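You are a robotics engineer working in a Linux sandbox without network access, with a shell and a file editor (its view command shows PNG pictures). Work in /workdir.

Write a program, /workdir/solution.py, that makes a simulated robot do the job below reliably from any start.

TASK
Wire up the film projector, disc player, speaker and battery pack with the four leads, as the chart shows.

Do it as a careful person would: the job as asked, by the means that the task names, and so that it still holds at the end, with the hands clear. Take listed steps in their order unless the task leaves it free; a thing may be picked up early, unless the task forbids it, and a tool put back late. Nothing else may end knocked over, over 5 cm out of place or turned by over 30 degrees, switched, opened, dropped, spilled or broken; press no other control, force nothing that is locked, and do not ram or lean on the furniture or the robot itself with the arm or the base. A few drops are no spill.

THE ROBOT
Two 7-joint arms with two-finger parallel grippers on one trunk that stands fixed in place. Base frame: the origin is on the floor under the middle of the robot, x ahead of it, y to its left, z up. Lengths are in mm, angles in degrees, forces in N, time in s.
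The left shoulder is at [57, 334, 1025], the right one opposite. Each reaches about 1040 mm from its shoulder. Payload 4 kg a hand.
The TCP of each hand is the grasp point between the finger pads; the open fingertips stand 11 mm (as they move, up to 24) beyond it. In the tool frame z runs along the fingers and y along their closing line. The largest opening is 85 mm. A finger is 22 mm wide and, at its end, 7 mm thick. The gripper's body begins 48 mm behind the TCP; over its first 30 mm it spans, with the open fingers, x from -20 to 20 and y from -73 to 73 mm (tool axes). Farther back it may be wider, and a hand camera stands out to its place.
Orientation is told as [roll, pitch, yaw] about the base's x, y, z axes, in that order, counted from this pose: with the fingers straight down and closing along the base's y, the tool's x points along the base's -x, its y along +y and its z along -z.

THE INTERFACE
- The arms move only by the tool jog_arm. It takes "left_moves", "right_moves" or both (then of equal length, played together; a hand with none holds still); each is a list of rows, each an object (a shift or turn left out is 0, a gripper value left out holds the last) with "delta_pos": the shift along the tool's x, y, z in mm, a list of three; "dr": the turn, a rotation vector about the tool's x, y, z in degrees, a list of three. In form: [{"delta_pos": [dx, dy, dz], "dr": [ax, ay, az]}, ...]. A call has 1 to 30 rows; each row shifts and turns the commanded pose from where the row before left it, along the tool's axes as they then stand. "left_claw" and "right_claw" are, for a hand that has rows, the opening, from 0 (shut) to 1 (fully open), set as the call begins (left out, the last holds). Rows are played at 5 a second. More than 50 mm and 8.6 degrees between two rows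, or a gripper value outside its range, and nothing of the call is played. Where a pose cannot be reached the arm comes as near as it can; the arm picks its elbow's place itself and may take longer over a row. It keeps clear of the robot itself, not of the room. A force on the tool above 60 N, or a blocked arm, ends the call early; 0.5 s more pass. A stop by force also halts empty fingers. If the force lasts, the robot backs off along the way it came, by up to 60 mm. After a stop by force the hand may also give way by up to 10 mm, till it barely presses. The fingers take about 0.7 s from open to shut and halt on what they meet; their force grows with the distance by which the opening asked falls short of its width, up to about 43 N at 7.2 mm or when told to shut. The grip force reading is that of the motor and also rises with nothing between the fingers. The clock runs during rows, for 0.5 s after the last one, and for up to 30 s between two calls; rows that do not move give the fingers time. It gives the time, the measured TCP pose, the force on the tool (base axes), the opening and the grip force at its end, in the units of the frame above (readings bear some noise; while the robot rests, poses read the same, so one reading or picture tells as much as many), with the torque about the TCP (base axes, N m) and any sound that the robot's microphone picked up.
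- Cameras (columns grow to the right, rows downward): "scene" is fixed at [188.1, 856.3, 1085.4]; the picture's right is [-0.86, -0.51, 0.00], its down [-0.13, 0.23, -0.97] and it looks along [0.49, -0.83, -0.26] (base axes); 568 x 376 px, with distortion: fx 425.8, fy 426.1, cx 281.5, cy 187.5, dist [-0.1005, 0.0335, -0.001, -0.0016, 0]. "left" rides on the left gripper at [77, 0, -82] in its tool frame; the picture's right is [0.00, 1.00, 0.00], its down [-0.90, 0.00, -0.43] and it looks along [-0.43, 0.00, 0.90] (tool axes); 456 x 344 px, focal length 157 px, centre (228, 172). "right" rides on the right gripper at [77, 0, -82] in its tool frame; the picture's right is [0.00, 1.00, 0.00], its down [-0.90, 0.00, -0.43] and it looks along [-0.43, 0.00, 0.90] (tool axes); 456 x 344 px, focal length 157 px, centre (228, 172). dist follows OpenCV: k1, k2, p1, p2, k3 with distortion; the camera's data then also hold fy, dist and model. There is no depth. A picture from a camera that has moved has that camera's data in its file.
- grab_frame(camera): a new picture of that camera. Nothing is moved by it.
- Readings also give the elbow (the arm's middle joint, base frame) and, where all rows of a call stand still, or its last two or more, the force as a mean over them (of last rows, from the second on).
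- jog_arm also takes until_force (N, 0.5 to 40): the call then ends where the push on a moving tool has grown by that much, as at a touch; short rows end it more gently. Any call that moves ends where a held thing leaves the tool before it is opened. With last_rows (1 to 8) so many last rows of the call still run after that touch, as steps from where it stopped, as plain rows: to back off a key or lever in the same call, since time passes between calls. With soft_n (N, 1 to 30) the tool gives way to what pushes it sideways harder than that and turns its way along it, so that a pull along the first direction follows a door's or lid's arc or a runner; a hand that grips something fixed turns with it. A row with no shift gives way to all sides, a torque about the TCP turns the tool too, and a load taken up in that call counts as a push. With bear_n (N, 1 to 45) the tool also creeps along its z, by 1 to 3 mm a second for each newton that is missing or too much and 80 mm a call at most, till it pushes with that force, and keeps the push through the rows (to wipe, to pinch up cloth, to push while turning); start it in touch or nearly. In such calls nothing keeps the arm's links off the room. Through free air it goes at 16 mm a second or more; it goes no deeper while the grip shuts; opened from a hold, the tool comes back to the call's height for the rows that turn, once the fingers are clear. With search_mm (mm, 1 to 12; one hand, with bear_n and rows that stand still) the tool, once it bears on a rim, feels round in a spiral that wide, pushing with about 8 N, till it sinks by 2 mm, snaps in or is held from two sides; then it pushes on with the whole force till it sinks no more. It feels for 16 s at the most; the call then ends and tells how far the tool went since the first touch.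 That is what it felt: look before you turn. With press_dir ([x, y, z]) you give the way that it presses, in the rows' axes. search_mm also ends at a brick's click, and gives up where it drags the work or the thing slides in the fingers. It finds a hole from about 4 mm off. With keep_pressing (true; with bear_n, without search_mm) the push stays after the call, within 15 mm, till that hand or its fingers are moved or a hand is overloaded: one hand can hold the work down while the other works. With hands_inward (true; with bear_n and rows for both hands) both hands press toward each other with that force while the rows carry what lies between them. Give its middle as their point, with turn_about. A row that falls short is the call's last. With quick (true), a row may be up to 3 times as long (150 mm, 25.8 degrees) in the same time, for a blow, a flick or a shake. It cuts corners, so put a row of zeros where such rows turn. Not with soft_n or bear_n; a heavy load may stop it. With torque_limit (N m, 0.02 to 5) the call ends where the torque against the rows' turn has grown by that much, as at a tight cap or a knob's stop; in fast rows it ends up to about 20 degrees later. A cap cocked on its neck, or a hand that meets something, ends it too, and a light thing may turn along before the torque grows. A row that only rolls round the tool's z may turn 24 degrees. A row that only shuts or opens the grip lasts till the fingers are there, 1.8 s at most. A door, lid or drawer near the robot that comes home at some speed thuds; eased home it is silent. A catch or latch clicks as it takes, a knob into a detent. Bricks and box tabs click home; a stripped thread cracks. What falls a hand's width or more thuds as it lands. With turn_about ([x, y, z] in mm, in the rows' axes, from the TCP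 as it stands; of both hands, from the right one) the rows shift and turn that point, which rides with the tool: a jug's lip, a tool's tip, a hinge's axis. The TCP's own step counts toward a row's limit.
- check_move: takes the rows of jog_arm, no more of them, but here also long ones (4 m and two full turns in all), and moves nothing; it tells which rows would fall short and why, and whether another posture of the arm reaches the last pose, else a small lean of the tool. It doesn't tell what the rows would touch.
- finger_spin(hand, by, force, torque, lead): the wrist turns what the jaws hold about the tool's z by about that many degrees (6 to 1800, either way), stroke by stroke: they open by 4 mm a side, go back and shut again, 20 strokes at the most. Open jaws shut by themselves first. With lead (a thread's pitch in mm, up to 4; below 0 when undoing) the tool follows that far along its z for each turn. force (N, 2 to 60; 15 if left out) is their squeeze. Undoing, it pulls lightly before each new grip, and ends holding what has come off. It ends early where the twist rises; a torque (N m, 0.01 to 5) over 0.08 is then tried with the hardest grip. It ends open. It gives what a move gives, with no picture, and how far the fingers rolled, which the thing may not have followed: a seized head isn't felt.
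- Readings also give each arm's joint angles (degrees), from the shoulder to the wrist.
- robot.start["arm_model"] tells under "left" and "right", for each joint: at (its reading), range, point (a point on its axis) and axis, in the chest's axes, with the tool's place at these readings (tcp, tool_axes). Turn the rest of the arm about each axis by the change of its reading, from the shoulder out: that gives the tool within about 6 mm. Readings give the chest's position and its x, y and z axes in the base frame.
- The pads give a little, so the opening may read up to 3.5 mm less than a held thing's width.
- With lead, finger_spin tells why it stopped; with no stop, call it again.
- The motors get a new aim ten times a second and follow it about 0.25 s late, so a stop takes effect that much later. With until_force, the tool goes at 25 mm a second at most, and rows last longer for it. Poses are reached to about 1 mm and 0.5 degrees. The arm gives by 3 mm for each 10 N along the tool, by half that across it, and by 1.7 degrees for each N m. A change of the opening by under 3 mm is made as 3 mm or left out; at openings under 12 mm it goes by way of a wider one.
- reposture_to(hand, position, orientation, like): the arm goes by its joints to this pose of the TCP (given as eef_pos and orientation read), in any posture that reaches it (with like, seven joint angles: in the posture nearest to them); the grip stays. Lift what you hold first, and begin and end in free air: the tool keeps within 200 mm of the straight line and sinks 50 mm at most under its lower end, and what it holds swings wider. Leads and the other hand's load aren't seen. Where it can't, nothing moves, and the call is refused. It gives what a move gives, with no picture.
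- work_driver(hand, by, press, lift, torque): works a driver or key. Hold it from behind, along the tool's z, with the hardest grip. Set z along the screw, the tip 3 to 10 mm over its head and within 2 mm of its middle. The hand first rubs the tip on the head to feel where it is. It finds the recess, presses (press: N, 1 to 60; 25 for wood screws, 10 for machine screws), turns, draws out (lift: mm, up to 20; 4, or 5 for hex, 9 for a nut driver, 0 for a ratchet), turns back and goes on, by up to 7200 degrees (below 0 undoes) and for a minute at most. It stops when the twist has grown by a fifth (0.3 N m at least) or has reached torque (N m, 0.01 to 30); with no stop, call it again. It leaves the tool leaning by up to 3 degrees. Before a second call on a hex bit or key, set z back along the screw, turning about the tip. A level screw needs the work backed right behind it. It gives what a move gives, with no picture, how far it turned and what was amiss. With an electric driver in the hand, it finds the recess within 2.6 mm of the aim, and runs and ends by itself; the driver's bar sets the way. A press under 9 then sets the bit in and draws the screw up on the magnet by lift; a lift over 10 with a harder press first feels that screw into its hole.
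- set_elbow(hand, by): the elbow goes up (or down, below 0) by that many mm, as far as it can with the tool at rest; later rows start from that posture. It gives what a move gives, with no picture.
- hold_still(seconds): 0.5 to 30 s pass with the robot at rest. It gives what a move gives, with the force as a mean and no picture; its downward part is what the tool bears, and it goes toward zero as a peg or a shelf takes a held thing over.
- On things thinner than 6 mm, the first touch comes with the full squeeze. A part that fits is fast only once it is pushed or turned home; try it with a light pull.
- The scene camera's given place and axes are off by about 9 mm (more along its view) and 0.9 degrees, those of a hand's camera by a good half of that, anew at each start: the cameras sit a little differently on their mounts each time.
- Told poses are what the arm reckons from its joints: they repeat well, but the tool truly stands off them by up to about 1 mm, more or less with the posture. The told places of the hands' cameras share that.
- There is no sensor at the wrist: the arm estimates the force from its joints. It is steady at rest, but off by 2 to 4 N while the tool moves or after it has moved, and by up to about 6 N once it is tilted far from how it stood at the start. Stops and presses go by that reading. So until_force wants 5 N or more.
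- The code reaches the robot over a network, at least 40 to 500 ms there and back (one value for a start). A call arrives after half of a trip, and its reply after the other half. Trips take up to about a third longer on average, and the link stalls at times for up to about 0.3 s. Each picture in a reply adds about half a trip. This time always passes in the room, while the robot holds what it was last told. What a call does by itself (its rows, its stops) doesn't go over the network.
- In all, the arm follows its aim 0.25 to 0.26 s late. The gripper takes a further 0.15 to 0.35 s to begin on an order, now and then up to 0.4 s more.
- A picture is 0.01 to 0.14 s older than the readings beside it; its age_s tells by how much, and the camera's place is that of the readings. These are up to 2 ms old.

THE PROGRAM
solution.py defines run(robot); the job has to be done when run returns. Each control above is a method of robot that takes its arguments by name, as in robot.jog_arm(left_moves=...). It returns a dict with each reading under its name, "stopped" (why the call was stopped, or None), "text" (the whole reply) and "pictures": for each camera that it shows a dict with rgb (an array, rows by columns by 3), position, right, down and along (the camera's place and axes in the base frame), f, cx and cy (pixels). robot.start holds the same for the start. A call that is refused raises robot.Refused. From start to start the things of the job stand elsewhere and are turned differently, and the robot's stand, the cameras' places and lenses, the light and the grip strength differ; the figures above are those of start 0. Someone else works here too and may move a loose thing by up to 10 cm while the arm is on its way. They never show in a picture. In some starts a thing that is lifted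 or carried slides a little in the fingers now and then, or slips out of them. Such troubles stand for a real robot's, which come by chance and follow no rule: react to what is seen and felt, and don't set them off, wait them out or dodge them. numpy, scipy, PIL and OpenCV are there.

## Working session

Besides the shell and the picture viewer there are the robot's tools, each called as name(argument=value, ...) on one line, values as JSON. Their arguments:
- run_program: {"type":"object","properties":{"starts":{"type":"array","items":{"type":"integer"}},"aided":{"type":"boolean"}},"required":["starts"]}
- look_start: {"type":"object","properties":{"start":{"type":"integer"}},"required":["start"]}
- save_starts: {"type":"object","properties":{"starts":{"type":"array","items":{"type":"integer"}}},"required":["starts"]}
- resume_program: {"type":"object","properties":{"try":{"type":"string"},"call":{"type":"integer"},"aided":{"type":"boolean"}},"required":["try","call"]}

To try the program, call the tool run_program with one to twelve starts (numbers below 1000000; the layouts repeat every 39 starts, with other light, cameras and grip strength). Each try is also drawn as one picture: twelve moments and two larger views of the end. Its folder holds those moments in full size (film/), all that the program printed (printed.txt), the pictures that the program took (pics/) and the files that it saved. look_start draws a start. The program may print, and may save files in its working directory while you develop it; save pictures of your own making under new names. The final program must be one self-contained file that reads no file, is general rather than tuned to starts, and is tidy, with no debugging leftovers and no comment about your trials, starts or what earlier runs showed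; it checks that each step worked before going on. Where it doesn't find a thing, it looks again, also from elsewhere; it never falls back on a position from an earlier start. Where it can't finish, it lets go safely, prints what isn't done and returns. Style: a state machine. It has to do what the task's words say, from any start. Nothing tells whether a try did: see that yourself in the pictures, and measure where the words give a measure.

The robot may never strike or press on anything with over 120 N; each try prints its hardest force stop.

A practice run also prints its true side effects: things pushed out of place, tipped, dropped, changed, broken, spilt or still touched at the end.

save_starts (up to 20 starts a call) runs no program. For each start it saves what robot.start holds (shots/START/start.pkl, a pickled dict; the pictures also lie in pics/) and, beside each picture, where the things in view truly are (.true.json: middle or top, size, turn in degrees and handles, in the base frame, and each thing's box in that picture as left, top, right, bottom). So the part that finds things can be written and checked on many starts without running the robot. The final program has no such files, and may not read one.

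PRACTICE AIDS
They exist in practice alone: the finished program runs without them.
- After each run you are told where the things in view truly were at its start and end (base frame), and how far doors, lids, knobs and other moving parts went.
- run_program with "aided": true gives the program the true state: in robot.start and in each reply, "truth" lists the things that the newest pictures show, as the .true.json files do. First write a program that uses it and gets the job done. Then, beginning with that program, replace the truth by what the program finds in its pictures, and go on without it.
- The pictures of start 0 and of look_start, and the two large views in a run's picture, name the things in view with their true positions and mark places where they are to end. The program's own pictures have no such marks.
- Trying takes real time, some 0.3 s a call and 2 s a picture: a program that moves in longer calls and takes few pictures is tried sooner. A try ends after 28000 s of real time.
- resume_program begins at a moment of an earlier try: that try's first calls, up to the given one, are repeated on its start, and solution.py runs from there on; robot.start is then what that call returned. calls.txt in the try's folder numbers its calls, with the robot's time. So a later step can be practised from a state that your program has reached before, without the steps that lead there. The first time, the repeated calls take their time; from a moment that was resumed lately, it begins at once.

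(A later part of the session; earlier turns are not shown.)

```bash
cd /workdir && cat src/05_arm.py src/06_grasp.py
```

```text
# ---------------------------------------------------------------------------------------------
# Moving an arm
# ---------------------------------------------------------------------------------------------


class Arm:
    """One arm with its gripper and its camera."""
    ROWS_PER_CALL = 30
    TURN_PER_ROW = 7.0
    LEAST_YAW = -95.0        # of the left wrist, which turns far the other way; the right one mirrors it

    def __init__(self, robot, name):
        self.robot, self.name = robot, name
        self.side = 1 if name == "left" else -1
        self.reading = robot.start
        self.aim = self.pose             # the commanded pose, from which the next rows count
        self.mount = None                # the camera's true place on the hand, once it is known
        self.table = TABLE_GUESS         # the table's height as this arm reckons it
        self.sounds = ""
        model = robot.start["arm_model"][name]
        shoulder, elbow, wrist = np.array(model["point"])[1::2]
        self.shoulder = shoulder + robot.start["chest position"]
        self.length = np.linalg.norm(elbow - shoulder) + np.linalg.norm(wrist - elbow)
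        self.hand_length = np.linalg.norm(wrist - model["tcp"])

    @property
    def pose(self):
        return Pose(np.array(self.reading[f"{self.name}_eef_pos"], float),
                    euler(*self.reading[f"{self.name}_orientation"]) @ FINGERS_DOWN)

    @property
    def force(self):
        return np.array(self.reading[f"{self.name}_contact_force"], float)

    @property
    def opening(self):
        return self.reading[f"{self.name}_grip_width"]

    def look(self):
        picture = self.robot.grab_frame(camera=self.name)["pictures"][self.name]
        return View(picture, self.pose, self.opening, self.mount)

    def line(self, start, goal, step, turn=TURN_PER_ROW):
        """Poses on the way from start to goal, turning the way that the wrist can."""
        first, last = hand_place(start), hand_place(goal)
        for place in (first, last):
            place[3] = self.side * ((self.side * place[3] - self.LEAST_YAW) % 360 + self.LEAST_YAW)
        way = last - first
        count = int(max(np.linalg.norm(way[:3]) / step, np.linalg.norm(way[3:]) / turn)) + 1
        return [hand_pose(*first + way * k / count) for k in range(1, count)] + [goal]

    def route(self, goals, step, turn=TURN_PER_ROW):
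        return [pose for a, b in itertools.pairwise([self.aim, *goals]) for pose in self.line(a, b, step, turn)]

    def _rows(self, poses):
        return [{"delta_pos": a.inner(b.origin).tolist(), "dr": a.turn_to(b).tolist()}
                for a, b in itertools.pairwise([self.aim, *poses])]

    def is_near(self, hand):
        """Whether the arm is long enough for the pose, with a little to spare."""
        return np.linalg.norm(hand.outer((0, 0, -self.hand_length)) - self.shoulder) < self.length - 8

    def within_reach(self, hand):
        """The pose, drawn back as far as the arm's length asks for."""
        return next(filter(self.is_near, (hand.plus((-back, 0, 0)) for back in range(0, 400, 5))), hand)

    def can_reach(self, goals):
        rows = self._rows(self.route(goals, step=200, turn=45))
        return "fall short" not in self.robot.check_move(**{f"{self.name}_moves": rows})["text"]

    def play(self, poses, opening=None, **options):
        """Goes through the poses, one to a row. Gives whether nothing stopped it."""
        if opening is not None:
            options[f"{self.name}_claw"] = float(np.clip(opening / FULL_OPENING, 0, 1))
        for first in range(0, len(poses), self.ROWS_PER_CALL):
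            part = poses[first:first + self.ROWS_PER_CALL]
            self.reading = self.robot.jog_arm(**{f"{self.name}_moves": self._rows(part)}, **options)
            self.sounds += str(self.reading.get("heard", ""))
            self.aim = self.pose if self.reading["stopped"] else part[-1]
            if self.reading["stopped"]:
                return False
        return True

    def move(self, *goals, step=40.0, opening=None, **options):
        """Goes through the goals in straight lines. Gives whether it got to the last."""
        self.play(self.route(goals, step), opening, **options)
        there = np.linalg.norm(self.pose.origin - goals[-1].origin) < 6 and \
            np.linalg.norm(self.pose.turn_to(goals[-1])) < 4
        if not there:
            self.aim = self.pose
        return there

    def settle(self, goal):
        """Takes out what the arm stands off a goal that it was just sent to."""
        for _ in range(2):
            error = goal.origin - self.pose.origin
            if 0.5 < abs(error).max() < 4:
                self.play([self.aim.plus(0.9 * error)])

    def set_opening(self, opening):
        self.play([self.aim] * 3, opening)


# ---------------------------------------------------------------------------------------------
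# What is known of the table
# ---------------------------------------------------------------------------------------------


class Bench:
    """Where the devices stand and which sockets hold their plug."""

    def __init__(self):
        self.faces = {}
        self.filled = set()

    @property
    def front(self):
        """The x of the foremost face."""
        return min(face.origin[0] for face in self.faces.values())

    def face(self, device, arm):
        """A device's pose, at the height at which this arm finds the table."""
        face = self.faces[device]
        return face.plus((arm.table - face.origin[2]) * UP)

    def seat(self, socket, arm):
        """The pose of a plug that is home in the socket."""
        return self.face(socket.device, arm).moved(*socket.place)

    def empty(self, device):
        return [socket for socket in SOCKETS if socket.device is device and socket not in self.filled]

    def boxes(self, with_plugs=True):
        """What stands on the table: each a pose and two corners."""
        boxes = []
        for device, face in self.faces.items():
            half = device.width / 2
            boxes.append((face, (0, -half, 0), (DEVICE_DEPTH, half, device.height)))
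            boxes.append((face, (20, -half - 30, 0), (DEVICE_DEPTH, half + 30, 30)))       # its rails
        for socket in self.filled if with_plugs else ():
            half = np.array([socket.kind.width, socket.kind.height]) / 2
            boxes.append((self.faces[socket.device].moved(*socket.place),
                          (-socket.kind.length - SLEEVE - 5, *-half), (0, *half)))
        return boxes

    def room(self, hand, opening):
        """How far a hand in this pose is from all that stands on the table."""
        points = hand.outer(hand_points(int(np.ceil(opening))))
        return min([box_distance(pose.inner(points), low, high).min() for pose, low, high in self.boxes()] + [999.0])

    def leads_in(self, view, arm, with_plugs=True):
        """The leads in a view, as far as they show against the table."""
        hidden = [pose.outer(grid(*zip(np.subtract(low, 2), np.add(high, 2)))) for pose, low, high in self.boxes(with_plugs)]
        return LeadView(view, arm.table, hidden, self.front)


# ---------------------------------------------------------------------------------------------
# Planning grasps
# ---------------------------------------------------------------------------------------------

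TIP_GAP = 0.8                # between the shut fingertips and the table
SOCKET_LEANS = (20, 27, 33)  # the hand leans back to keep clear of the devices


class Purpose(enum.IntEnum):
    PLUG_IN = enum.auto()        # a firm grip on the plug's body
    SHIFT = enum.auto()          # a grip on its body that only serves to lay it elsewhere
    TUG = enum.auto()            # a grip on its cord, to the same end


@dataclass(frozen=True)
class Footing:
    """Where the fingertips stand: a place in the plug's frame, and their gaps to the table and to its sides."""
    purpose: Purpose
    place: Pose
    width: float
    height: float
    left: float
    right: float

    @property
    def opening(self):
        return self.width + self.left + self.right

    def hand(self, plug, table, turn, lean):
        place = plug.pose @ self.place
        axes = hand_pose(0, 0, 0, place.yaw + turn, lean).axes
        tips = place.outer((0, (self.left - self.right) / 2, 0))
        tips[2] = table + self.height + FINGER_HALF * abs(np.sin(np.radians(lean)))
        return Pose(tips - finger_reach(self.width) * axes[:, 2], axes)

    def blocked_area(self, plug, leads, clutter):
        """The area of other things where the fingers come down and shut."""
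        half, outside = self.width / 2, FINGER_THICKNESS + 1.0
        across = np.concatenate([np.arange(half + 0.5, half + self.left + outside),
                                 -np.arange(half + 0.5, half + self.right + outside)])
        points = (plug.pose @ self.place).outer(grid(np.arange(-FINGER_HALF, FINGER_HALF + 1), across, (0,)))[None]
        points[..., 2] = leads.table + CORD / 2
        everything, thick_things = clutter
        return leads.view.sample(thick_things if self.height > CORD else everything, points).sum()


@dataclass(frozen=True)
class Grasp:
    footing: Footing
    turn: float
    lean: float

    def hand(self, plug, arm):
        return self.footing.hand(plug, arm.table, self.turn, self.lean)


def is_crossed(plug, leads, clutter):
    """Whether a cord runs over or under the plug's body, so that it may not lie flat."""
    along = np.arange(-plug.kind.length + 3, 5)
    sides = [plug.pose.outer(grid(along, (side * (plug.kind.width / 2 + 3),), (CORD / 2 - plug.kind.height / 2,)))
             for side in (-1, 1)]
    return all(leads.view.sample(clutter[0], points[None]).sum() > 2 for points in sides)


def is_covered(plug, leads):
    """Whether another lead lies on the plug."""
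    top = plug.pose.outer(grid(np.arange(-plug.kind.length - 4, -2), (-2, 0, 2), (plug.kind.height / 2,)))
    return (leads.view.sample(leads.others(plug.kind.colour), top[None]) > 0.6).sum() > 6


def free_footings(plug, leads):
    """The footings that are free of other things, the best first."""
    clutter, width = leads.clutter(apart_from=plug), plug.kind.width
    sides = ((6, 6), (3, 3), (1.2, 5), (5, 1.2), (1.5, 1.5))
    footings = []
    if not is_covered(plug, leads):
        purposes = (Purpose.SHIFT,) if is_crossed(plug, leads, clutter) else (Purpose.PLUG_IN, Purpose.SHIFT)
        for purpose, back, gaps in itertools.product(purposes, (14.5, 18, 21, 10, 5, 27), sides):
            if purpose is Purpose.SHIFT or 14 < back < 22:
                footings.append(Footing(purpose, level_pose(-back, 0, 0), width, TIP_GAP, *gaps))
        if not plug.kind.is_round:
            footings += [Footing(Purpose.SHIFT, level_pose(-back, 0, 0), width, CORD + 0.6, 3, 3) for back in (13, 7, 20)]
    for pose, sure in leads.follow_cord(plug, 130):
        if sure < 0.5:
            break
        footings += [Footing(Purpose.TUG, plug.pose.inverse() @ pose, 9.0, TIP_GAP - 0.3, gap, gap) for gap in (4, 1.5)]
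    return [footing for footing in footings if footing.blocked_area(plug, leads, clutter) < 4]


def grasps_for(plug, footings, purpose, socket, arm, bench):
    """Yields the grasps for that purpose that keep the hand clear of the devices."""
    turns, leans = ((0,), SOCKET_LEANS) if purpose is Purpose.PLUG_IN else ((0, 180), (0, 12, -12, 25, -25))
    for footing, lean, turn in itertools.product([f for f in footings if f.purpose is purpose][:10], leans, turns):
        grasp = Grasp(footing, turn, lean)
        hand = grasp.hand(plug, arm)
        home = bench.seat(socket, arm) @ plug.pose.inverse() @ hand
        if all(bench.room(hand.plus(up * UP), footing.opening) > 3 for up in (0, 15, 30, 45, 60)) and \
                (purpose is not Purpose.PLUG_IN or bench.room(home, footing.width + 12) > 2.5):
            yield grasp


def free_spot(leads, near, front):
    """A place for a plug's middle, near a point, with room for the fingers round it."""
    xs, ys = front + np.arange(-230, -20, 2.0), near[1] + np.arange(-150, 151, 2.0)
    points = grid(xs, ys, (leads.table + CORD / 2,)).reshape(len(xs), len(ys), 3)
    taken = leads.view.sample(leads.clutter()[0], points) + 0.2 * (1 - leads.view.sample(leads.open, points))
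    crowd = cv2.blur(taken, (21, 27)) + 0.5 * cv2.blur(taken, (35, 41))
    cost = 900 * crowd + np.linalg.norm(points[..., :2] - near[:2], axis=-1)
    cost[(xs > front - 60) | (xs < front - 180)] = np.inf
    return points[np.unravel_index(cost.argmin(), cost.shape)]
```

```bash
cd /workdir && sed -n 1,330p src/07_job.py
```

```text
# ---------------------------------------------------------------------------------------------
# The job
# ---------------------------------------------------------------------------------------------


class State(enum.Enum):
    SURVEY = enum.auto()         # find the devices
    CALIBRATE = enum.auto()      # find how the cameras sit on the hands
    CHOOSE = enum.auto()         # find the next plug
    APPROACH = enum.auto()       # look at it closely and plan the grasp
    GRIP = enum.auto()
    SIGHT = enum.auto()          # carry it to its socket and line it up
    PUSH = enum.auto()
    RELEASE = enum.auto()
    LAY_DOWN = enum.auto()       # put it where it can be taken well
    INSPECT = enum.auto()        # look whether each plug sits in its socket
    RESEAT = enum.auto()         # press home one that stands out
    FINISH = enum.auto()
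    DONE = enum.auto()


@dataclass
class Errand:
    """One plug on its way to one socket."""
    plug: Plug
    socket: Socket
    arm: Arm = None
    grasp: Grasp = None
    from_above: LeadView = None
    held: Pose = None            # the plug in the tool frame
    picture: HoldPicture = None  # taken just after the grip
    offset: tuple = (0.0, 0.0)   # where the next push aims: to the left of and above the socket's middle
    misses: int = 0              # pushes that were off the socket's hole
    pushes: int = 0


class Job:
    LEAD_ORDER = ("red", "green", "blue", "white")
    MOST_ERRANDS = 36
    CARRY_HEIGHT = 62.0
    MOST_MISSES = 4                                  # with one grip
    OFFSETS = ((0, -1.6), (0, 1.6), (1.8, 0), (-1.8, 0), (0, -3.2))      # tried in turn after misses

    def __init__(self, robot):
        self.robot = robot
        self.left, self.right = Arm(robot, "left"), Arm(robot, "right")
        self.bench = Bench()
        self.errand = None
        self.errands = 0
        self.setbacks = collections.Counter()        # by lead
        self.last_seen = {}                          # by lead: the y of its loose plugs
        self.duds = []                               # what looked like plugs from afar, but not from near
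        self.offsets = {socket: itertools.cycle(self.OFFSETS) for socket in SOCKETS}
        self.reseats = collections.Counter()         # by socket

    def run(self):
        state = State.SURVEY
        while state is not State.DONE:
            try:
                state = getattr(self, state.name.lower())()
            except self.robot.Refused as refusal:
                print(f"A call was refused: {refusal}")
                state = State.DONE if state is State.FINISH else State.FINISH

    # ----- getting about

    def other(self, arm):
        return self.right if arm is self.left else self.left

    def arms_for(self, y):
        """Both arms, the one that is better placed for work at y first."""
        return (self.left, self.right) if y > 0 else (self.right, self.left)

    def way(self, arm, start, goal):
        """Goals that lead from start to goal round the devices."""
        least = min(8.0, self.bench.room(start, arm.opening) - 1, self.bench.room(goal, arm.opening) - 1)
        for back, up in ((0, 0), (0, 50), (50, 30), (50, 100), (110, 60), (0, 200), (110, 200)):
            shift = np.array([-back, 0, up])
            goals = [arm.within_reach(pose.plus(shift)) for pose in (start, goal) if back or up] + [goal]
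            poses = [pose for a, b in itertools.pairwise([start, *goals]) for pose in arm.line(a, b, 15, 10)]
            if all(self.bench.room(pose, arm.opening) > least for pose in poses):
                break
        return goals

    def travel(self, arm, goal, **options):
        other = self.other(arm)
        if arm.side * (goal.origin[1] - other.aim.origin[1]) < 400:
            self.park(other)
        return arm.move(*self.way(arm, arm.aim, arm.within_reach(goal)), **options)

    def park(self, arm):
        goal = hand_pose(420, arm.side * 560, arm.table + 250)
        if np.linalg.norm(arm.aim.origin - goal.origin) > 10:
            arm.move(*self.way(arm, arm.aim, goal), step=48)

    def look_from(self, arm, hand, **options):
        self.travel(arm, hand, **options)
        return arm.look()

    def look_down(self, arm, x, y, heights):
        """Looks at a place from as steeply above as the devices and the arm's length allow."""
        stands = [(up, ahead) for up in heights for ahead in (40, 15, -10)] + [(heights[-1], -40), (heights[-1], -80)]
        for (up, ahead), lean in itertools.product(stands, (0, 12, 24)):
            hand = hand_pose(x + ahead + 0.8 * lean, y, arm.table + up + lean, 0, lean)
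            if arm.is_near(hand) and self.bench.room(hand, 40) > 12:
                break
        return self.look_from(arm, hand, opening=40)

    def facing(self, arm, device, back, left, up, yaw, lean):
        """A hand that looks at a point of a device's face from that far back, and clear of the others."""
        face = self.bench.face(device, arm)
        hand = hand_pose(*face.outer((0, left, up)), yaw, lean).plus(euler(0, 0, yaw) @ (-back, 0, 0))
        while self.bench.room(hand, arm.opening) < 20:
            hand = hand.plus((-10, 0, 0))
        return hand

    # ----- the devices

    def survey(self):
        first_look = {self.left: (BATTERY, PLAYER), self.right: (SPEAKER, PROJECTOR)}
        for attempt, (x, y, z, lean) in enumerate(((500, 270, 930, 28), (490, 150, 920, 32), (490, 390, 920, 32),
                                                   (490, 0, 950, 28), (430, 270, 980, 25))):
            for arm in (self.left, self.right):
                missing = [d for d in (DEVICES if attempt else first_look[arm]) if d not in self.bench.faces]
                if missing:
                    view = self.look_from(arm, hand_pose(x, arm.side * y, z, 0, lean))
                    self.spot_devices(view, missing)
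                    self.confirm_devices(arm, [d for d in missing if d in self.bench.faces])
            if len(self.bench.faces) == len(DEVICES):
                return State.CALIBRATE
        print("Not found:", ", ".join(d.name for d in DEVICES if d not in self.bench.faces))
        return State.FINISH

    def spot_devices(self, view, devices):
        for device in devices:
            y = view.camera.origin[1]
            places = grid(span(590, 850, 7), span(y - 420, y + 420, 5), (TABLE_GUESS,), (-4, 4))
            for known, face in self.bench.faces.items():
                beside = abs(places[:, 1] - face.origin[1]) > (known.width + device.width) / 2
                places = places[beside & (abs(places[:, 0] - face.origin[0]) < 120)]
            if len(places):
                face, score = search_face(view, device, places)
                if score > 0.6:
                    self.bench.faces[device] = face

    def confirm_devices(self, arm, devices):
        """Forgets those whose sockets don't show from near."""
        for device in devices:
            if not self.locate(arm, device, least=max(1, len(device.sockets) - 1)):
                del self.bench.faces[device]

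    def locate(self, arm, device, least=1, **options):
        """Measures a device anew by its empty sockets, from elsewhere if need be."""
        sockets = self.bench.empty(device)
        middle = np.mean([socket.offset for socket in sockets])
        for back, left, up, yaw in ((100, 0, 115, 0), (90, 45, 100, 15), (90, -45, 100, -15)):
            view = self.look_from(arm, self.facing(arm, device, back, middle + left, up, yaw, 35), **options)
            face = self.bench.face(device, arm)
            for reach in (0, 110):
                if reach:
                    places = np.array([*face.origin, 0]) + grid(span(-reach, reach, 6), span(-reach, reach, 5), (0,), (-8, 0, 8))
                    face, _ = search_face(view, device, places)
                found, seen = refine_face(view, device, sockets, face, reach=22)
                _, likeness = search_face(view, device, np.array([[*found.origin, found.yaw]]))
                if len(seen) >= least and likeness > 0.5:
                    self.bench.faces[device] = found
                    return True
        return False

    def calibrate(self):
        stands = ((90, 120, 0, 35), (75, 90, -25, 30), (75, 90, 25, 30), (60, 110, 0, 45), (60, 62, 0, 10), (45, 56, 0, 20))
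        for arm, device, lefts in ((self.right, PROJECTOR, (0, -125, 60)), (self.left, BATTERY, (0, 120, -110))):
            sightings, seams, error = [], [], np.inf
            for left, (back, up, yaw, lean) in itertools.product(lefts, stands):
                view = self.look_from(arm, self.facing(arm, device, back, left, up, yaw, lean))
                for near in DEVICES:
                    face = self.bench.face(near, arm)
                    if abs(face.origin[1] - view.hand.origin[1]) < near.width / 2 + 130:
                        holes = find_holes(view, self.bench.empty(near), face, reach=22 if error > 1.5 else 12)
                        sightings += [(view, socket, pixel) for socket, pixel in holes.items()]
                if error < 1.5 and not seams:
                    seams = self.look_at_seam(arm)
                if len(sightings) > 3:
                    arm.mount, arm.table, faces, error = calibrate(sightings, seams, self.bench.faces)
                    counts = collections.Counter(socket.device for _, socket, _ in sightings)
                    self.bench.faces.update({d: face for d, face in faces.items() if counts[d] > 3})
                if error < 0.4 and seams:
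                    break
            if error > 1.5:
                print(f"The {arm.name} camera could not be calibrated.")
                return State.FINISH
        return State.CHOOSE

    @staticmethod
    def look_at_seam(arm):
        arm.set_opening(0)
        view = arm.look()
        arm.set_opening(FULL_OPENING)
        pixel = find_seam(view)
        return [] if pixel is None else [(view, pixel)]

    # ----- from the table into the fingers

    def open_sockets(self, colour):
        return [socket for socket in CHART[colour] if socket not in self.bench.filled]

    def choose(self):
        self.errand = None
        leads = [colour for colour in self.LEAD_ORDER if self.open_sockets(colour)]
        if not leads:
            return State.INSPECT
        self.errands += 1
        if self.errands > self.MOST_ERRANDS:
            return State.FINISH
        colour = min(leads, key=lambda c: (self.setbacks[c] // 2, len(self.open_sockets(c))))
        errands = self.errands_for(colour, self.search(colour))
        if not errands:
            print(f"No loose {colour} plug is in sight.")
            self.setbacks[colour] += 1 if self.duds else 2
            self.duds = []
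            return State.INSPECT
        self.errand = errands[self.setbacks[colour] % len(errands)]
        return State.APPROACH

    def search(self, colour):
        """The loose plugs of a lead, looked for from one place after the other."""
        sockets, front = self.open_sockets(colour), self.bench.front
        row = [face.origin[1] for face in self.bench.faces.values()]
        likely = self.last_seen.get(colour) or [np.mean([self.bench.seat(s, self.left).origin[1] for s in CHART[colour]])]
        ys = [*likely, *sorted(span(min(row) - 120, max(row) + 160, 230), key=lambda y: abs(y - likely[0]))]
        plugs = []
        for count, ((back, lean), y) in enumerate(itertools.product(((145, 10), (45, 0), (220, 0)), ys), 1):
            arm = self.arms_for(y)[0]
            view = self.look_from(arm, hand_pose(front - back, y, arm.table + 150, 0, lean))
            xs, ys_near = front + np.arange(-340, 70, 2.0), y + np.arange(-270, 271, 2.0)
            kinds = {socket.kind for socket in sockets}
            plugs = distinct(plugs + find_plugs(self.bench.leads_in(view, arm), kinds, xs, ys_near, self.duds))
            if sum(plug.score > 0.72 or count >= len(ys) for plug in plugs) >= len(sockets):
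                break
        plugs = sorted(plugs[:len(sockets)], key=lambda plug: -plug.middle[1])
        self.last_seen[colour] = [np.mean([plug.middle[1] for plug in plugs])] if plugs else None
        return plugs

    def errands_for(self, colour, plugs):
        """Pairs the plugs, given from left to right, with sockets; the best errand first."""
        seats = {socket: self.bench.seat(socket, self.left).origin for socket in self.open_sockets(colour)}
        if len(plugs) == len(seats) and len({socket.kind for socket in seats}) == 1:
            pairs = zip(plugs, sorted(seats, key=lambda socket: -seats[socket][1]))
        else:
            pairs = [(plug, socket) for plug in plugs for socket in seats if socket.kind is plug.kind]

        def cost(errand):
            """A short way is best, but a plug that is carried past its mate twists the cord into a loop."""
            here, there = errand.plug.middle, seats[errand.socket]
            apart = [(there[1] - mate.middle[1]) * np.sign(here[1] - mate.middle[1])
                     for mate in plugs if mate is not errand.plug]
            return np.linalg.norm(there - here) + 5 * max(0, 60 - min(apart, default=60))

        return sorted(itertools.starmap(Errand, pairs), key=cost)

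    def set_back(self, reason):
        print(f"{self.errand.socket}: {reason}")
        self.setbacks[self.errand.plug.kind.colour] += 1
        return State.CHOOSE

    def dud(self, reason):
        self.duds.append(self.errand.plug)
        return self.set_back(reason)

    def arms_for_errand(self):
        plug, seat = self.errand.plug, self.bench.seat(self.errand.socket, self.left)
        arms = self.arms_for((plug.middle[1] + seat.origin[1]) / 2 + 1.5 * plug.pose.yaw)
        return [arm for arm in arms if arm.side * plug.middle[1] > -260]

    def approach(self):
        errand = self.errand
        if not self.look_closely():
            return self.dud("the plug isn't where it seemed to be")
        footings = free_footings(errand.plug, errand.from_above)
        for purpose, arm in itertools.product(Purpose, self.arms_for_errand()):
            end = self.bench.seat(errand.socket, arm) if purpose is Purpose.PLUG_IN else level_pose(*errand.plug.pose.origin)
            if purpose is Purpose.PLUG_IN and arm.side * end.origin[1] < -220:
                continue
            grasps = grasps_for(errand.plug, footings, purpose, errand.socket, arm, self.bench)
            for grasp in itertools.islice(grasps, 3 if purpose is Purpose.PLUG_IN else 8):
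                hand = grasp.hand(errand.plug, arm)
                if arm.can_reach([hand, end @ errand.plug.pose.inverse() @ hand]):
                    errand.arm, errand.grasp = arm, grasp
                    return State.GRIP
        return self.set_back("there is no room for the fingers at the plug")

    def look_closely(self):
        """Whether the errand's plug shows from above at its place. Notes its place and its kind more exactly."""
        errand, (x, y, _) = self.errand, self.errand.plug.middle
        arms = self.arms_for_errand()
        arm = next((arm for arm in arms if arm.is_near(hand_pose(x + 30, y, arm.table + 110, 0, 24))), arms[0])
        errand.from_above = self.bench.leads_in(self.look_down(arm, x, y, (85, 150)), arm)
        sockets = {socket.kind: socket for socket in (*self.open_sockets(errand.plug.kind.colour), errand.socket)}
        near = np.arange(-70, 71, 2.0)
        for found in find_plugs(errand.from_above, sockets, x + near, y + near, self.duds):
            if np.linalg.norm(found.middle - errand.plug.middle) < 13:
                errand.plug, errand.socket = found, sockets[found.kind]
                return True
        return False

    def grip(self):
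        errand, arm, footing = self.errand, self.errand.arm, self.errand.grasp.footing
        view = self.look_from(arm, errand.grasp.hand(errand.plug, arm).plus(48 * UP), opening=footing.opening)
        if footing.purpose is not Purpose.TUG:
            lying = errand.plug.pose.plus((arm.table - errand.from_above.table) * UP)
            plug = fit_plug(self.bench.leads_in(view, arm), replace(errand.plug, pose=lying), (4, 4, 6))
            if plug.score < 0.55 or np.linalg.norm(plug.middle - errand.plug.middle) > 7:
                return self.dud("the plug isn't where it seemed to be")
            errand.plug = plug
        hand = errand.grasp.hand(errand.plug, arm)
        arm.move(hand.plus(14 * UP), step=18)
        arm.settle(hand.plus(14 * UP))
        arm.play([arm.aim.plus(-7 * UP), arm.aim.plus(-14 * UP)])
        if arm.force[2] > 12 or abs(arm.pose.origin[2] - hand.origin[2]) > 2.5:
            arm.move(hand.plus(self.CARRY_HEIGHT * UP))
            return self.set_back("the fingers came down on something")
        arm.set_opening(0)
        if not self.still_holds():
            width = arm.opening
            arm.set_opening(footing.opening)
            arm.move(hand.plus(self.CARRY_HEIGHT * UP))
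            return self.dud(f"the fingers shut to {width} mm")
        errand.held = hand.plus(arm.pose.origin - hand.origin).inverse() @ errand.plug.pose
        self.duds = []
        if footing.purpose is not Purpose.PLUG_IN:
```

```bash
cd /workdir && sed -n 331,800p src/07_job.py; cat dev.py; cat exp9.py
```

```text
            return State.LAY_DOWN
        self.note_hold()
        arm.move(hand.plus(self.CARRY_HEIGHT * UP), step=16)
        return State.SIGHT

    def note_hold(self):
        """Notes how the plug lies in the fingers, which have centred it and lined it up."""
        errand, hand = self.errand, self.errand.arm.pose
        ahead = np.cross(hand.axes[:, 1], UP)
        origin = hand.outer(hand.inner(errand.plug.pose.origin) * (1, 0, 1))
        errand.held = hand.inverse() @ Pose(origin, np.stack([ahead, hand.axes[:, 1], np.cross(ahead, hand.axes[:, 1])], 1))
        errand.picture = self.hold_picture()

    def hold_picture(self):
        arm = self.errand.arm
        return HoldPicture(self.bench.leads_in(arm.look(), arm), Plug(self.errand.plug.kind, arm.pose @ self.errand.held))

    def still_holds(self):
        footing, opening = self.errand.grasp.footing, self.errand.arm.opening
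        return 1.5 < opening < footing.width if footing.purpose is Purpose.TUG else abs(opening - footing.width) < 1.8

    # ----- from the fingers into the socket

    def holding(self, gap, left=0.0, up=0.0, pitch=0.0):
        """The hand's pose with the pin's end that far before its socket."""
        errand = self.errand
        pose = self.bench.seat(errand.socket, errand.arm).moved(-gap - errand.plug.kind.pin, left, up)
        return pose.turned((0, pitch, 0)) @ errand.held.inverse()

    def sight(self):
        errand, arm, socket = self.errand, self.errand.arm, self.errand.socket
        aside = np.copysign(46 + 1.4 * socket.kind.width, self.bench.seat(socket, arm).inner(arm.pose.origin)[1])
        self.travel(arm, self.holding(66, aside, 20, pitch=20), step=25)
        if not self.still_holds():
            return self.dropped()
        if abs(errand.picture.slides(self.hold_picture())).max() > (2.5 if errand.pushes else 4.5):
            print(f"{socket}: the plug has slid in the fingers")
            return State.LAY_DOWN
        if not (self.sees_socket(self.holding(50, aside, 34, pitch=-5), 26, 3.0) or self.locate(arm, socket.device, step=25)):
            print(f"{socket}: the socket doesn't show")
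            return State.LAY_DOWN
        self.sees_socket(self.holding(16), 5, 2.5)
        return State.PUSH if self.still_holds() else self.dropped()

    def sees_socket(self, hand, reach, border):
        """Looks from there for the errand's socket, and notes where its device stands."""
        arm, socket = self.errand.arm, self.errand.socket
        view = self.look_from(arm, hand, step=25)
        face, seen = refine_face(view, socket.device, self.bench.empty(socket.device),
                                 self.bench.face(socket.device, arm), reach, border)
        if socket in seen:
            self.bench.faces[socket.device] = face
        return socket in seen

    def let_go(self):
        self.errand.arm.set_opening(self.errand.grasp.footing.width + 12)
        self.errand.held = None

    def dropped(self):
        arm = self.errand.arm
        self.last_seen[self.errand.plug.kind.colour] = [arm.pose.origin[1]]
        self.let_go()
        arm.move(arm.aim.plus((-10, 0, 30)))
        return self.set_back("the plug has slipped out of the fingers")

    def push(self):
        errand, arm = self.errand, self.errand.arm
        start = self.holding(2.5, *errand.offset)
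        arm.move(start, step=8)
        arm.settle(start)
        if self.press(start, 2.5, most_force=46, most_depth=errand.plug.kind.pin + 40):
            self.note_give()
            return State.RELEASE
        pushed, seat = arm.pose, self.bench.seat(errand.socket, arm)
        depth = seat.inner(pushed.outer(errand.held.origin))[0] + errand.plug.kind.pin
        print(f"{errand.socket}: the plug stopped after {depth:.1f} mm")
        arm.move(arm.aim.plus(seat.axes @ (-8, 0, 0)), step=4)
        if np.linalg.norm(arm.pose.origin - pushed.origin) < 4:              # it sticks in the socket
            self.ease_off()
            self.withdraw()
            return State.RESEAT
        arm.move(self.holding(14), step=6)
        if not self.still_holds():
            return self.dropped()
        if depth < 2.5 or errand.pushes:                                     # else the device may only have slid back
            errand.misses += 1
            errand.offset = next(self.offsets[errand.socket])
        errand.pushes += 1
        return State.SIGHT if errand.misses < self.MOST_MISSES else State.LAY_DOWN

    def press(self, start, gap, most_force, most_depth):
        """Pushes the plug on step by step, keeping the yielding arm in line. Gives whether it snapped home."""
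        errand, arm = self.errand, self.errand.arm
        axes, front = self.bench.seat(errand.socket, arm).axes, errand.held.origin
        arm.sounds, steps = "", []
        while len(steps) < 32:
            off, force = (arm.pose.outer(front) - start.outer(front)) @ axes, arm.force @ axes
            depth, push = off[0] - gap, -force[0]
            stuck = any(depth - then < 0.5 and push - before > 12 for then, before in steps)
            if "snap" in arm.sounds or push > most_force or depth > most_depth or np.hypot(*force[1:]) > 16 or \
                    (stuck and (depth < 2.5 or not errand.pushes)):
                break
            steps.append((depth, push))
            aim = arm.aim.plus(axes @ (3.0, *(0.15 * force[1:] - 0.7 * off[1:])))
            straight = aim.turned(0.4 * arm.pose.turn_to(start))
            if not arm.play([straight.plus(aim.outer(front) - straight.outer(front))] * 2):
                break
        self.ease_off()
        return "snap" in arm.sounds

    def ease_off(self):
        """Takes the load off the arm and leaves the hand where it is."""
        arm = self.errand.arm
        arm.play(arm.route([arm.pose], step=8))

    def note_give(self):
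        """Notes how far the device has slid back under the push."""
        errand, device = self.errand, self.errand.socket.device
        given = self.bench.seat(errand.socket, errand.arm).inner(errand.arm.pose.outer(errand.held.origin))[0]
        if given > 1.5:
            self.bench.faces[device] = self.bench.faces[device].moved(given)

    def withdraw(self):
        """Lets go of a plug in its socket and draws the hand up and back."""
        arm, axes = self.errand.arm, self.bench.faces[self.errand.socket.device].axes
        self.let_go()
        arm.move(arm.aim.plus(axes @ (-4, 0, 25)), arm.aim.plus(axes @ (-20, 0, 60)), step=30)

    def release(self):
        self.withdraw()
        self.bench.filled.add(self.errand.socket)
        print(f"{self.errand.socket}: plugged in")
        return State.CHOOSE

    def lay_down(self):
        self.put_down()
        return self.set_back("the plug is laid down to be taken anew")

    def put_down(self):
        """Lays the held plug on a free spot on the way to its socket, pointing ahead."""
        errand, arm, footing = self.errand, self.errand.arm, self.errand.grasp.footing
        kind = errand.plug.kind
        leads = self.bench.leads_in(arm.look(), arm) if footing.purpose is Purpose.PLUG_IN else errand.from_above
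        here = Plug(kind, arm.pose @ errand.held).middle
        onward = self.bench.seat(errand.socket, arm).outer((-100, 0, 0)) - here
        spot = free_spot(leads, here + onward * min(0.5, 50 / np.linalg.norm(onward)), self.bench.front)
        hand = level_pose(*spot[:2], arm.table + kind.height / 2).moved(kind.length / 2) @ errand.held.inverse()
        tips = hand.outer(grid((-FINGER_HALF, FINGER_HALF), (0,), (finger_reach(footing.width),)))
        hand = hand.plus(max(1.0, arm.table + 2.0 - tips[:, 2].min()) * UP)
        while self.bench.room(hand, footing.width + 12) < 6:
            hand = hand.plus((-8, 0, 0))
        if footing.purpose is Purpose.TUG and is_covered(errand.plug, leads):
            arm.move(arm.aim.plus(3 * UP), arm.aim.plus(3 * UP - 35 * errand.plug.pose.axes[:, 0]), step=8)
        if footing.purpose is not Purpose.PLUG_IN:
            arm.move(arm.aim.plus(self.CARRY_HEIGHT * UP), step=16)
        self.travel(arm, hand.plus(self.CARRY_HEIGHT * UP), step=22)
        arm.move(hand.plus(14 * UP), step=16)
        arm.move(hand, step=5, until_force=8)
        self.let_go()
        arm.move(hand.plus(self.CARRY_HEIGHT * UP), step=30)
        self.last_seen[kind.colour] = [spot[1]]

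    # ----- the end

    def inspect(self):
        for socket in sorted(itertools.chain(*CHART.values()), key=lambda s: self.bench.seat(s, self.left).origin[1]):
            seat = self.bench.seat(socket, self.left)
            arm = self.arms_for(seat.origin[1])[0]
            plug = self.seated_plug(arm, socket)
            if plug and (socket not in self.bench.filled or seat.inner(plug.pose.origin)[0] < -7):
                if self.reseats[socket] < 2:
                    self.errand = Errand(plug, socket, arm)
                    return State.RESEAT
            elif not plug and socket in self.bench.filled and self.shows_hole(arm, socket):
                print(f"{socket}: the plug has come out")
                self.bench.filled.remove(socket)
        return State.CHOOSE if any(self.open_sockets(colour) for colour in CHART) else State.FINISH

    def seated_plug(self, arm, socket):
        """The plug that shows in the socket from above, or None."""
        expected = Plug(socket.kind, self.bench.seat(socket, arm))
        view = self.look_down(arm, *expected.middle[:2], (150,))
        plug = fit_plug(self.bench.leads_in(view, arm, with_plugs=False), expected, (10, 2, 2))
        along, aside, _ = expected.pose.inner(plug.pose.origin)
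        in_line = abs(aside) < 3.5 and abs(wrap(plug.pose.yaw - expected.pose.yaw)) < 10
        return plug if plug.score > 0.55 and in_line and -socket.kind.pin - 5 < along < 12 else None

    def shows_hole(self, arm, socket):
        views = (self.look_from(arm, self.facing(arm, socket.device, 90, socket.offset + left, 115, 0, 35), opening=85)
                 for left in (0, 40, -40))
        return any(find_holes(view, [socket], self.bench.face(socket.device, arm), reach=14) for view in views)

    def reseat(self):
        """Takes a plug that is in its socket anew, in line with the socket, and presses it home."""
        errand, arm, socket = self.errand, self.errand.arm, self.errand.socket
        self.reseats[socket] += 1
        plug, seat = self.seated_plug(arm, socket), self.bench.seat(socket, arm)
        if not plug:
            return self.set_back("the plug isn't in the socket")
        out = -seat.inner(plug.pose.origin)[0]
        errand.plug = Plug(socket.kind, seat.moved(-out))
        footing = Footing(Purpose.PLUG_IN, level_pose(-18, 0, 0), socket.kind.width,
                          SOCKET_HEIGHT - socket.kind.height / 2, 6, 6)
        hands = {lean: footing.hand(errand.plug, arm.table, 0, lean) for lean in SOCKET_LEANS}
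        lean = max(hands, key=lambda lean: self.bench.room(hands[lean].plus(40 * UP), footing.opening))
        self.travel(arm, hands[lean].plus((-10, 0, 50)), opening=footing.opening)
        arm.move(hands[lean], step=10, until_force=10)
        arm.set_opening(0)
        errand.grasp, errand.held, errand.pushes = Grasp(footing, 0, lean), arm.pose.inverse() @ errand.plug.pose, 1
        if not self.still_holds():
            self.withdraw()
            return self.set_back("the plug isn't in the socket")
        self.press(arm.pose, -3.0, most_force=27, most_depth=max(out, 0) + 7)
        return State.RELEASE

    def finish(self):
        if self.errand and self.errand.held:
            self.put_down()
        for arm in (self.left, self.right):
            self.park(arm)
        missing = [str(socket) for sockets in CHART.values() for socket in sockets if socket not in self.bench.filled]
        print("Not plugged in: " + "; ".join(missing) if missing else "All four leads are plugged in.")
        return State.DONE


def run(robot):
    Job(robot).run()


# ======== development only ========
import pickle, time as _time
np.set_printoptions(precision=1, suppress=True, linewidth=200)
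import builtins
def print(*a):
    with open('dev.txt', 'a') as f: builtins.print(*a, file=f)
    if str(a[0]).startswith(('Not', 'All', 'A call', 'The ')): builtins.print(*a)
DEV = {'n': 0, 'truth': [], 'job': None, 'state': ''}
def _tp(colour, near):
    c = [t for t in DEV['truth'] if t['name'] == colour + ' plug']
    if not c: return None
    return min(c, key=lambda t: np.linalg.norm(np.array(t['centre']) - near))
def _cmp(plug):
    t = _tp(plug.kind.colour, plug.middle)
    if t is None: return ''
    c = plug.pose.outer((plug.kind.pin - t['size'][2] / 2, 0, 0))
    return 'true-est %s dyaw %.0f dpitch %.0f' % ((np.array(t['centre']) - c) @ plug.pose.axes, wrap(t['yaw'] + 90 - plug.pose.yaw), 90 - t['tilt'] - plug.pose.pitch)
_look = Arm.look
def _dlook(self):
    r = self.robot.grab_frame(camera=self.name)
    DEV['truth'] = r.get('truth', []); DEV['n'] += 1
    j = DEV['job']
    pickle.dump(dict(pic=dict(r['pictures'][self.name]), hand=(self.pose.origin, self.pose.axes), opening=self.opening, mount=self.mount, table=self.table, arm=self.name,
                     truth=DEV['truth'], state=DEV['state'], faces={d.name: (*f.origin, f.yaw) for d, f in j.bench.faces.items()},
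                     filled=[(s.device.name, s.label) for s in j.bench.filled]), open('v%03d.pkl' % DEV['n'], 'wb'))
    return View(r['pictures'][self.name], self.pose, self.opening, self.mount)
Arm.look = _dlook
def _wrap(cls, name, after):
    f = getattr(cls, name)
    def g(self, *a, **k):
        r = f(self, *a, **k); after(self, r, *a); return r
    setattr(cls, name, g)
def _state(name):
    f = getattr(Job, name)
    def g(self):
        DEV['job'] = self; DEV['state'] = name
        r = f(self)
        e = self.errand
        (name in ('survey', 'calibrate', 'grip', 'push', 'lay_down', 'inspect', 'reseat', 'finish') or r.name == 'CHOOSE' and name != 'release') and print('  #%s -> %s v%d t=%.0f %s' % (name, r.name, DEV['n'], max(a.reading['t'] for a in (self.left, self.right)), e.arm.name if e and e.arm else ''))
        return r
    setattr(Job, name, g)
for _s in State:
    if _s.name != 'DONE': _state(_s.name.lower())
_wrap(Job, 'calibrate', lambda j, r: print('  #cal', [(a.mount, round(a.table, 2)) for a in (j.left, j.right)], {d.name[0]: np.array([*f.origin[:2], f.yaw]) for d, f in j.bench.faces.items()}))
_wrap(Job, 'search', lambda j, r, c: print('  #search', c, [(p.kind.name, p.middle[:2], round(p.pose.yaw), round(float(p.score), 2)) for p in r]))
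def _plan(j, r):
    e = j.errand
    if e.grasp: f = e.grasp.footing; print('  #plan', e.arm.name, f.purpose.name, f.place.origin[:2], f.height, f.left, f.right, hand_place(e.grasp.hand(e.plug, e.arm))[:5])
_wrap(Job, 'approach', _plan)
def _hold(j, r):
    e = j.errand
    print('  #hold w', e.arm.opening, e.picture and e.picture.slides(r), _cmp(Plug(e.plug.kind, e.arm.pose @ e.held)))
_wrap(Job, 'hold_picture', _hold)
def _sees(j, r, *a):
    e = j.errand; f = j.bench.faces[e.socket.device]; t = [t for t in DEV['truth'] if t['name'] == e.socket.device.name]
    tf = t and level_pose(*t[0]['centre'][:2], 740, t[0]['yaw'] + 90).moved(-t[0]['size'][1] / 2)
    print('  #sees', r, np.array([*f.origin[:2], f.yaw]), tf and np.array([*tf.origin[:2], tf.yaw]), _cmp(Plug(e.plug.kind, e.arm.pose @ e.held)))
_wrap(Job, 'sees_socket', _sees)
_press = Job.press
def _dpress(self, start, *a, **k):
    axes = self.bench.seat(self.errand.socket, self.errand.arm).axes
    arm = self.errand.arm; log = []; play = arm.play; front = self.errand.held.origin
    def p(*a, **k):
        r = play(*a, **k); log.append((*((arm.pose.outer(front) - start.outer(front)) @ axes - (2.5, 0, 0)), *(arm.force @ axes))); return r
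    arm.play = p
    try: r = _press(self, start, *a, **k)
    finally: del arm.play
    log = np.array(log)
    print('  #press', self.errand.plug.kind.name, 'SNAP' if r else 'FAIL', arm.sounds, (arm.reading['stopped'] or '')[:60], 'maxF %.0f' % -log[:, 3].min(), 'lat', abs(log[:, 4:]).max(0), 'off', abs(log[:, 1:3]).max(0), ' '.join('%.1f:%.0f' % (l[0], -l[3]) for l in log))
    return r
Job.press = _dpress
def _moved(arm, r, *goals):
    if not r: print('  #MOVE SHORT', arm.name, hand_place(goals[-1]), hand_place(arm.pose), arm.force, (arm.reading['stopped'] or '')[:100])
_wrap(Arm, 'move', _moved)
def _seated(j, r, arm, socket):
    print('  #seated', socket, 'v%d' % DEV['n'], r and (j.bench.seat(socket, arm).inner(r.pose.origin), round(float(r.score), 2), _cmp(r)))
_wrap(Job, 'seated_plug', _seated)

def run(robot):
    np.set_printoptions(precision=1, suppress=True, linewidth=200)
    job = Job(robot); arm = job.left; arm.mount = np.array(MOUNT); arm.table = TAB
    job.bench.faces = {d: level_pose(*FACES[d.name]) for d in DEVICES}
    socket = socket_of(BATTERY, "19 V"); kind = socket.kind
    def lever():
        t = arm.pose.axes[:, 2]; f = arm.pose.outer((0, 0, -arm.hand_length)) - arm.reading['left_elbow']; f /= np.linalg.norm(f)
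        n = np.cross(f, t); n /= np.linalg.norm(n); u = arm.hand_length * np.cross(t, (1, 0, 0)); return np.array([abs(n @ u), abs(f @ u)])
    def show(tag=''):
        r = arm.reading; r2 = robot.grab_frame(camera='left')
        t = [(t['centre'], t['tilt']) for t in r2.get('truth', []) if t['name'] == 'red plug' and t['centre'][2] > 760]
        print(tag, r['left_eef_pos'], 'F', r['left_contact_force'], r['left_grip_width'], r['left_elbow'], lever(), (r['stopped'] or '')[-60:], r.get('heard', ''), t)
    seat = job.bench.seat(socket, arm); plug = Plug(kind, seat.moved(-3.5))
    def at(lean, roll):
        axes = seat.axes @ euler(roll, 0, 0) @ hand_pose(0, 0, 0, 0, lean).axes
        return Pose(plug.pose.outer((-kind.length - 1, 0, 0)), axes).moved(FINGER_HALF, 0, 3 - finger_reach(7))
    best = None
    for lean, roll in ((40, -25),):
        hand = at(lean, roll); room = job.bench.room(hand, 27)
        job.travel(arm, hand.moved(0, 0, -45), opening=27); show('%d %d room %.0f' % (lean, roll, room))
        if best is None or lever().max() < best[0]: best = (lever().max(), hand)
    hand = best[1]; job.travel(arm, hand.moved(0, 0, -45))
    arm.move(hand, step=10); show('down')
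    arm.set_opening(0); show('shut')
    job.errand = Errand(plug, socket, arm, Grasp(Footing(Purpose.PLUG_IN, plug.pose, 7, 0, 0, 0), 0, 0), held=arm.pose.inverse() @ plug.pose, pushes=1)
    start = arm.pose; arm.sounds = ''
    for k in range(12):
        lift = 2.0
        arm.play([arm.aim.plus((3, 0, 0.6))] * 2)
        for _ in range(2):
            off = arm.pose.origin - start.origin - (0, 0, lift)
            if abs(off[1:]).max() > 0.5: arm.play([arm.aim.plus(-off * (0, 1, 1))] * 2)
        show()
        if 'snap' in arm.sounds or arm.force[0] < -36 or arm.reading['stopped']: break
    print(arm.sounds)
    job.ease_off(); job.withdraw()
```

```bash
cd /workdir && cat pstat.py | head -30; ls runs | tail -30; grep -h "#press" runs/015_start*/dev.txt | cut -c1-230 | awk 'NR%3==0' | head -40; grep -h "FAIL" runs/015_start*/dev.txt | cut -c1-260
```

```text
import glob,sys,re,collections,numpy as np
num=r'-?\d+\.?\d*'
for f in sorted(glob.glob(f'runs/{sys.argv[1]}_start*/dev.txt')):
    L=open(f).read().splitlines(); out={'left':[],'right':[]}; arm=None; fresh=False; errs=[]
    for l in L:
        if '#plan' in l: arm=l.split()[1]; fresh=True; errs=[]
        if '#sees' in l:
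            v=[float(x) for x in re.findall(num,l)]
            if len(v)>=11: errs.append((v[1]-v[4],v[7],v[8],v[10]))
        if '#press' in l and fresh and errs:
            fresh=False; e=np.array(errs)
            if len(out[arm])<6: out[arm].append('%s%s%+.1f'%(l.split()[1].replace('USB-','')[0],'.' if 'SNAP' in l else 'X',e[-1,0]+e[:,1].mean())+('' if abs(e[:,3].mean())<2 else 'p%d'%e[:,3].mean()))
    print(f.split('/')[1][4:].ljust(8),'L',' '.join(out['left']).ljust(50),'R',' '.join(out['right']))
013_start19
013_start23
013_start28
013_start32
013_start35
013_start38
013_start4
013_start7
014_start23
014_start28
014_start35
014_start38
014_start4
014_start7
015_start10
015_start11
015_start13
015_start14
015_start15
015_start17
015_start2
015_start3
015_start5
015_start6
015_start8
015_start9
016_start8
017_start8
018_start8
019_start8
  #press jack SNAP snap  maxF 25 lat [2.7 4.3] off [0.3 2. ] 1.2:1 1.7:5 2.9:8 3.7:10 6.5:9 7.0:13 7.8:17 9.2:20 10.0:23 10.8:25 18.2:19 18.2:-0
  #press USB-C SNAP snap  maxF 15 lat [0.8 4. ] off [0.6 0.2] -1.3:6 -0.5:10 0.9:12 2.4:13 5.1:15 5.1:-0
  #press barrel SNAP snap  maxF 25 lat [3.9 1.5] off [0.4 1.8] -0.4:2 1.0:7 1.0:12 2.5:13 3.3:16 4.1:19 4.7:23 5.7:25 9.9:22 10.0:2
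  #press barrel SNAP snap  maxF 22 lat [3.1 2.6] off [1.  1.5] 0.1:1 1.2:5 1.5:9 3.9:12 4.8:17 5.2:19 6.1:22 10.0:17 10.0:3
  #press jack SNAP snap  maxF 21 lat [3.9 2.4] off [0.7 1.8] 0.7:1 2.1:3 3.2:7 6.0:8 7.3:11 7.7:15 8.3:17 10.3:18 10.6:21 14.0:20 14.1:1
  #press USB-C SNAP snap  maxF 14 lat [2.  2.3] off [0.6 0.1] -0.6:2 0.9:7 2.1:12 3.0:13 7.0:14 7.0:2
  #press barrel SNAP snap  maxF 22 lat [4.2 4.8] off [0.7 0.7] -1.0:3 -0.0:7 1.3:10 1.9:13 2.5:17 3.6:18 4.2:22 8.4:21 8.5:2
  #press HDMI SNAP snap  maxF 15 lat [2.  2.9] off [0.4 0.2] 0.2:1 1.7:5 2.5:9 3.9:14 6.0:15 9.9:10 9.9:1
  #press USB-A SNAP snap  maxF 13 lat [2.9 5.2] off [0.9 0.6] 0.2:1 3.3:3 4.5:6 6.2:9 7.1:13 10.5:12 10.6:4
  #press jack SNAP snap  maxF 17 lat [3.8 3.2] off [0.4 1. ] 1.4:-1 2.7:3 4.1:7 7.0:4 8.0:9 8.4:13 9.5:15 13.1:13 15.1:17 15.1:1
  #press HDMI SNAP snap  maxF 14 lat [3.7 4. ] off [0.3 0.2] -0.8:1 0.7:5 1.4:8 2.6:11 3.5:14 7.9:11 7.9:2
  #press barrel SNAP snap  maxF 18 lat [1.1 2.7] off [0.7 1.3] -0.9:2 0.1:7 1.8:10 2.8:13 3.2:18 6.4:17 9.0:18 9.0:-0
  #press jack SNAP snap  maxF 11 lat [2.1 3.8] off [0.4 1.5] -0.0:-1 2.2:2 5.0:3 7.0:5 7.6:10 8.7:11 12.8:9 12.7:-4
  #press USB-A SNAP snap  maxF 13 lat [1.8 8.2] off [0.4 0.6] 0.4:6 2.0:2 3.4:6 4.8:10 5.9:13 9.3:13 9.3:-1
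  #press barrel SNAP snap  maxF 16 lat [3.3 2.8] off [1.1 0.6] -0.8:2 0.0:4 1.7:9 2.4:12 3.0:14 4.5:16 7.5:16 7.6:0
  #press HDMI SNAP snap  maxF 11 lat [2.6 1.1] off [0.3 0.6] -0.0:1 2.3:6 3.4:8 4.0:11 7.4:10 8.0:4
  #press USB-A SNAP snap  maxF 11 lat [2.7 2.9] off [0.1 0.7] 0.1:-0 1.3:4 2.8:6 4.3:11 7.3:10 7.4:-0
  #press jack SNAP snap  maxF 13 lat [1.9 2.4] off [0.8 0.4] 0.4:-0 3.2:1 4.6:5 7.5:5 8.7:8 9.6:13 13.2:10 13.2:0
  #press HDMI SNAP snap  maxF 23 lat [2.8 6. ] off [1.2 0.2] -0.7:4 0.5:8 1.1:12 3.4:14 4.2:18 4.3:23 8.6:20 8.7:5
  #press barrel SNAP snap  maxF 11 lat [2.3 1.6] off [0.7 0.5] 0.3:0 1.7:4 3.0:6 4.5:10 6.2:10 8.9:11 9.0:2
  #press jack SNAP snap  maxF 18 lat [1.8 3.9] off [0.8 1.5] 0.1:1 2.4:4 3.7:6 6.7:5 7.3:8 8.3:12 9.4:16 10.7:18 14.8:17 14.8:4
  #press USB-C SNAP snap  maxF 19 lat [1.8 4.3] off [0.7 0.6] -1.0:4 -0.9:8 0.1:11 1.5:14 1.6:18 4.8:19 4.7:2
  #press barrel SNAP snap  maxF 10 lat [4.1 3.7] off [0.5 1. ] 0.4:-0 2.6:2 4.4:3 5.8:6 7.2:9 10.1:10 10.1:-1
  #press HDMI SNAP snap  maxF 26 lat [7.7 6.4] off [2.9 0.2] -0.8:3 0.1:5 1.1:11 3.4:11 6.3:12 6.4:17 9.2:16 9.3:22 9.4:26 13.3:25 13.3:1
  #press USB-A SNAP snap  maxF 12 lat [2.9 4.7] off [0.2 0.4] -0.1:3 1.4:7 2.8:9 3.7:12 7.0:11 7.1:2
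  #press jack SNAP snap  maxF 16 lat [2.4 1.9] off [0.7 1.1] 0.0:-1 2.5:-2 3.7:3 7.2:4 8.0:5 8.9:10 10.8:11 11.1:16 14.7:13 14.7:1
  #press HDMI SNAP snap  maxF 16 lat [2.9 3.5] off [0.4 0.3] -0.4:0 0.9:5 1.9:8 3.0:11 3.5:15 5.6:15 8.4:16 8.5:-0
  #press barrel FAIL   maxF 25 lat [1.9 6.9] off [0.6 2.4] 0.0:0 0.9:2 3.1:6 4.2:8 4.5:12 4.8:17 5.9:18 6.4:22 8.6:22 11.0:24 11.2:25 11.2:25 11.5:25 11.6:25 12.0:25 12.1:25 12.5:2 12.5:2
  #press jack SNAP snap  maxF 18 lat [3.4 3.6] off [0.7 0.5] 0.5:3 1.9:7 3.1:9 6.4:12 7.3:17 7.8:18 11.4:16 11.4:4
  #press HDMI SNAP snap  maxF 16 lat [1.4 4.8] off [0.4 0.2] -0.2:1 0.8:4 1.7:8 3.0:11 3.8:16 6.7:13 9.0:15 8.9:-2
  #press barrel SNAP snap  maxF 14 lat [6.4 3.8] off [0.5 0.5] 0.1:2 1.9:4 2.7:7 3.7:10 4.8:14 7.8:12 7.8:-1
  #press jack SNAP snap  maxF 9 lat [2.1 4.2] off [0.2 0.5] -0.5:0 2.2:2 4.7:3 6.4:3 7.4:6 9.6:9 12.2:9 12.1:-2
  #press USB-A SNAP snap  maxF 15 lat [2.9 4.1] off [0.4 0.8] -0.0:4 2.2:5 3.1:8 4.4:13 5.7:15 9.6:15 9.7:6
  #press barrel FAIL   maxF 31 lat [ 2.4 12.7] off [0.8 1.8] -0.7:3 -0.2:4 0.2:9 2.1:11 2.5:12 3.1:16 5.0:18 5.4:22 6.1:24 9.8:23 12.6:24 14.3:25 14.5:27 14.5:28 14.4:28 14.3:30 14.4:31 14.3:31 14.3:3 14.3:3
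  #press barrel FAIL   maxF 26 lat [4.5 4.6] off [0.2 2.1] 0.0:3 1.2:6 1.1:12 2.9:13 3.5:16 4.3:20 4.6:21 6.8:25 7.8:25 8.2:25 8.4:25 8.5:26 8.7:25 8.7:25 8.7:2 8.7:3
  #press barrel FAIL   maxF 25 lat [1.9 6.9] off [0.6 2.4] 0.0:0 0.9:2 3.1:6 4.2:8 4.5:12 4.8:17 5.9:18 6.4:22 8.6:22 11.0:24 11.2:25 11.2:25 11.5:25 11.6:25 12.0:25 12.1:25 12.5:2 12.5:2
  #press barrel FAIL   maxF 27 lat [2.9 3.7] off [0.8 2.2] -2.5:3 -2.3:8 -2.2:12 -2.0:16 -1.9:20 -1.3:24 0.5:26 3.7:26 5.9:27 6.0:-2
```

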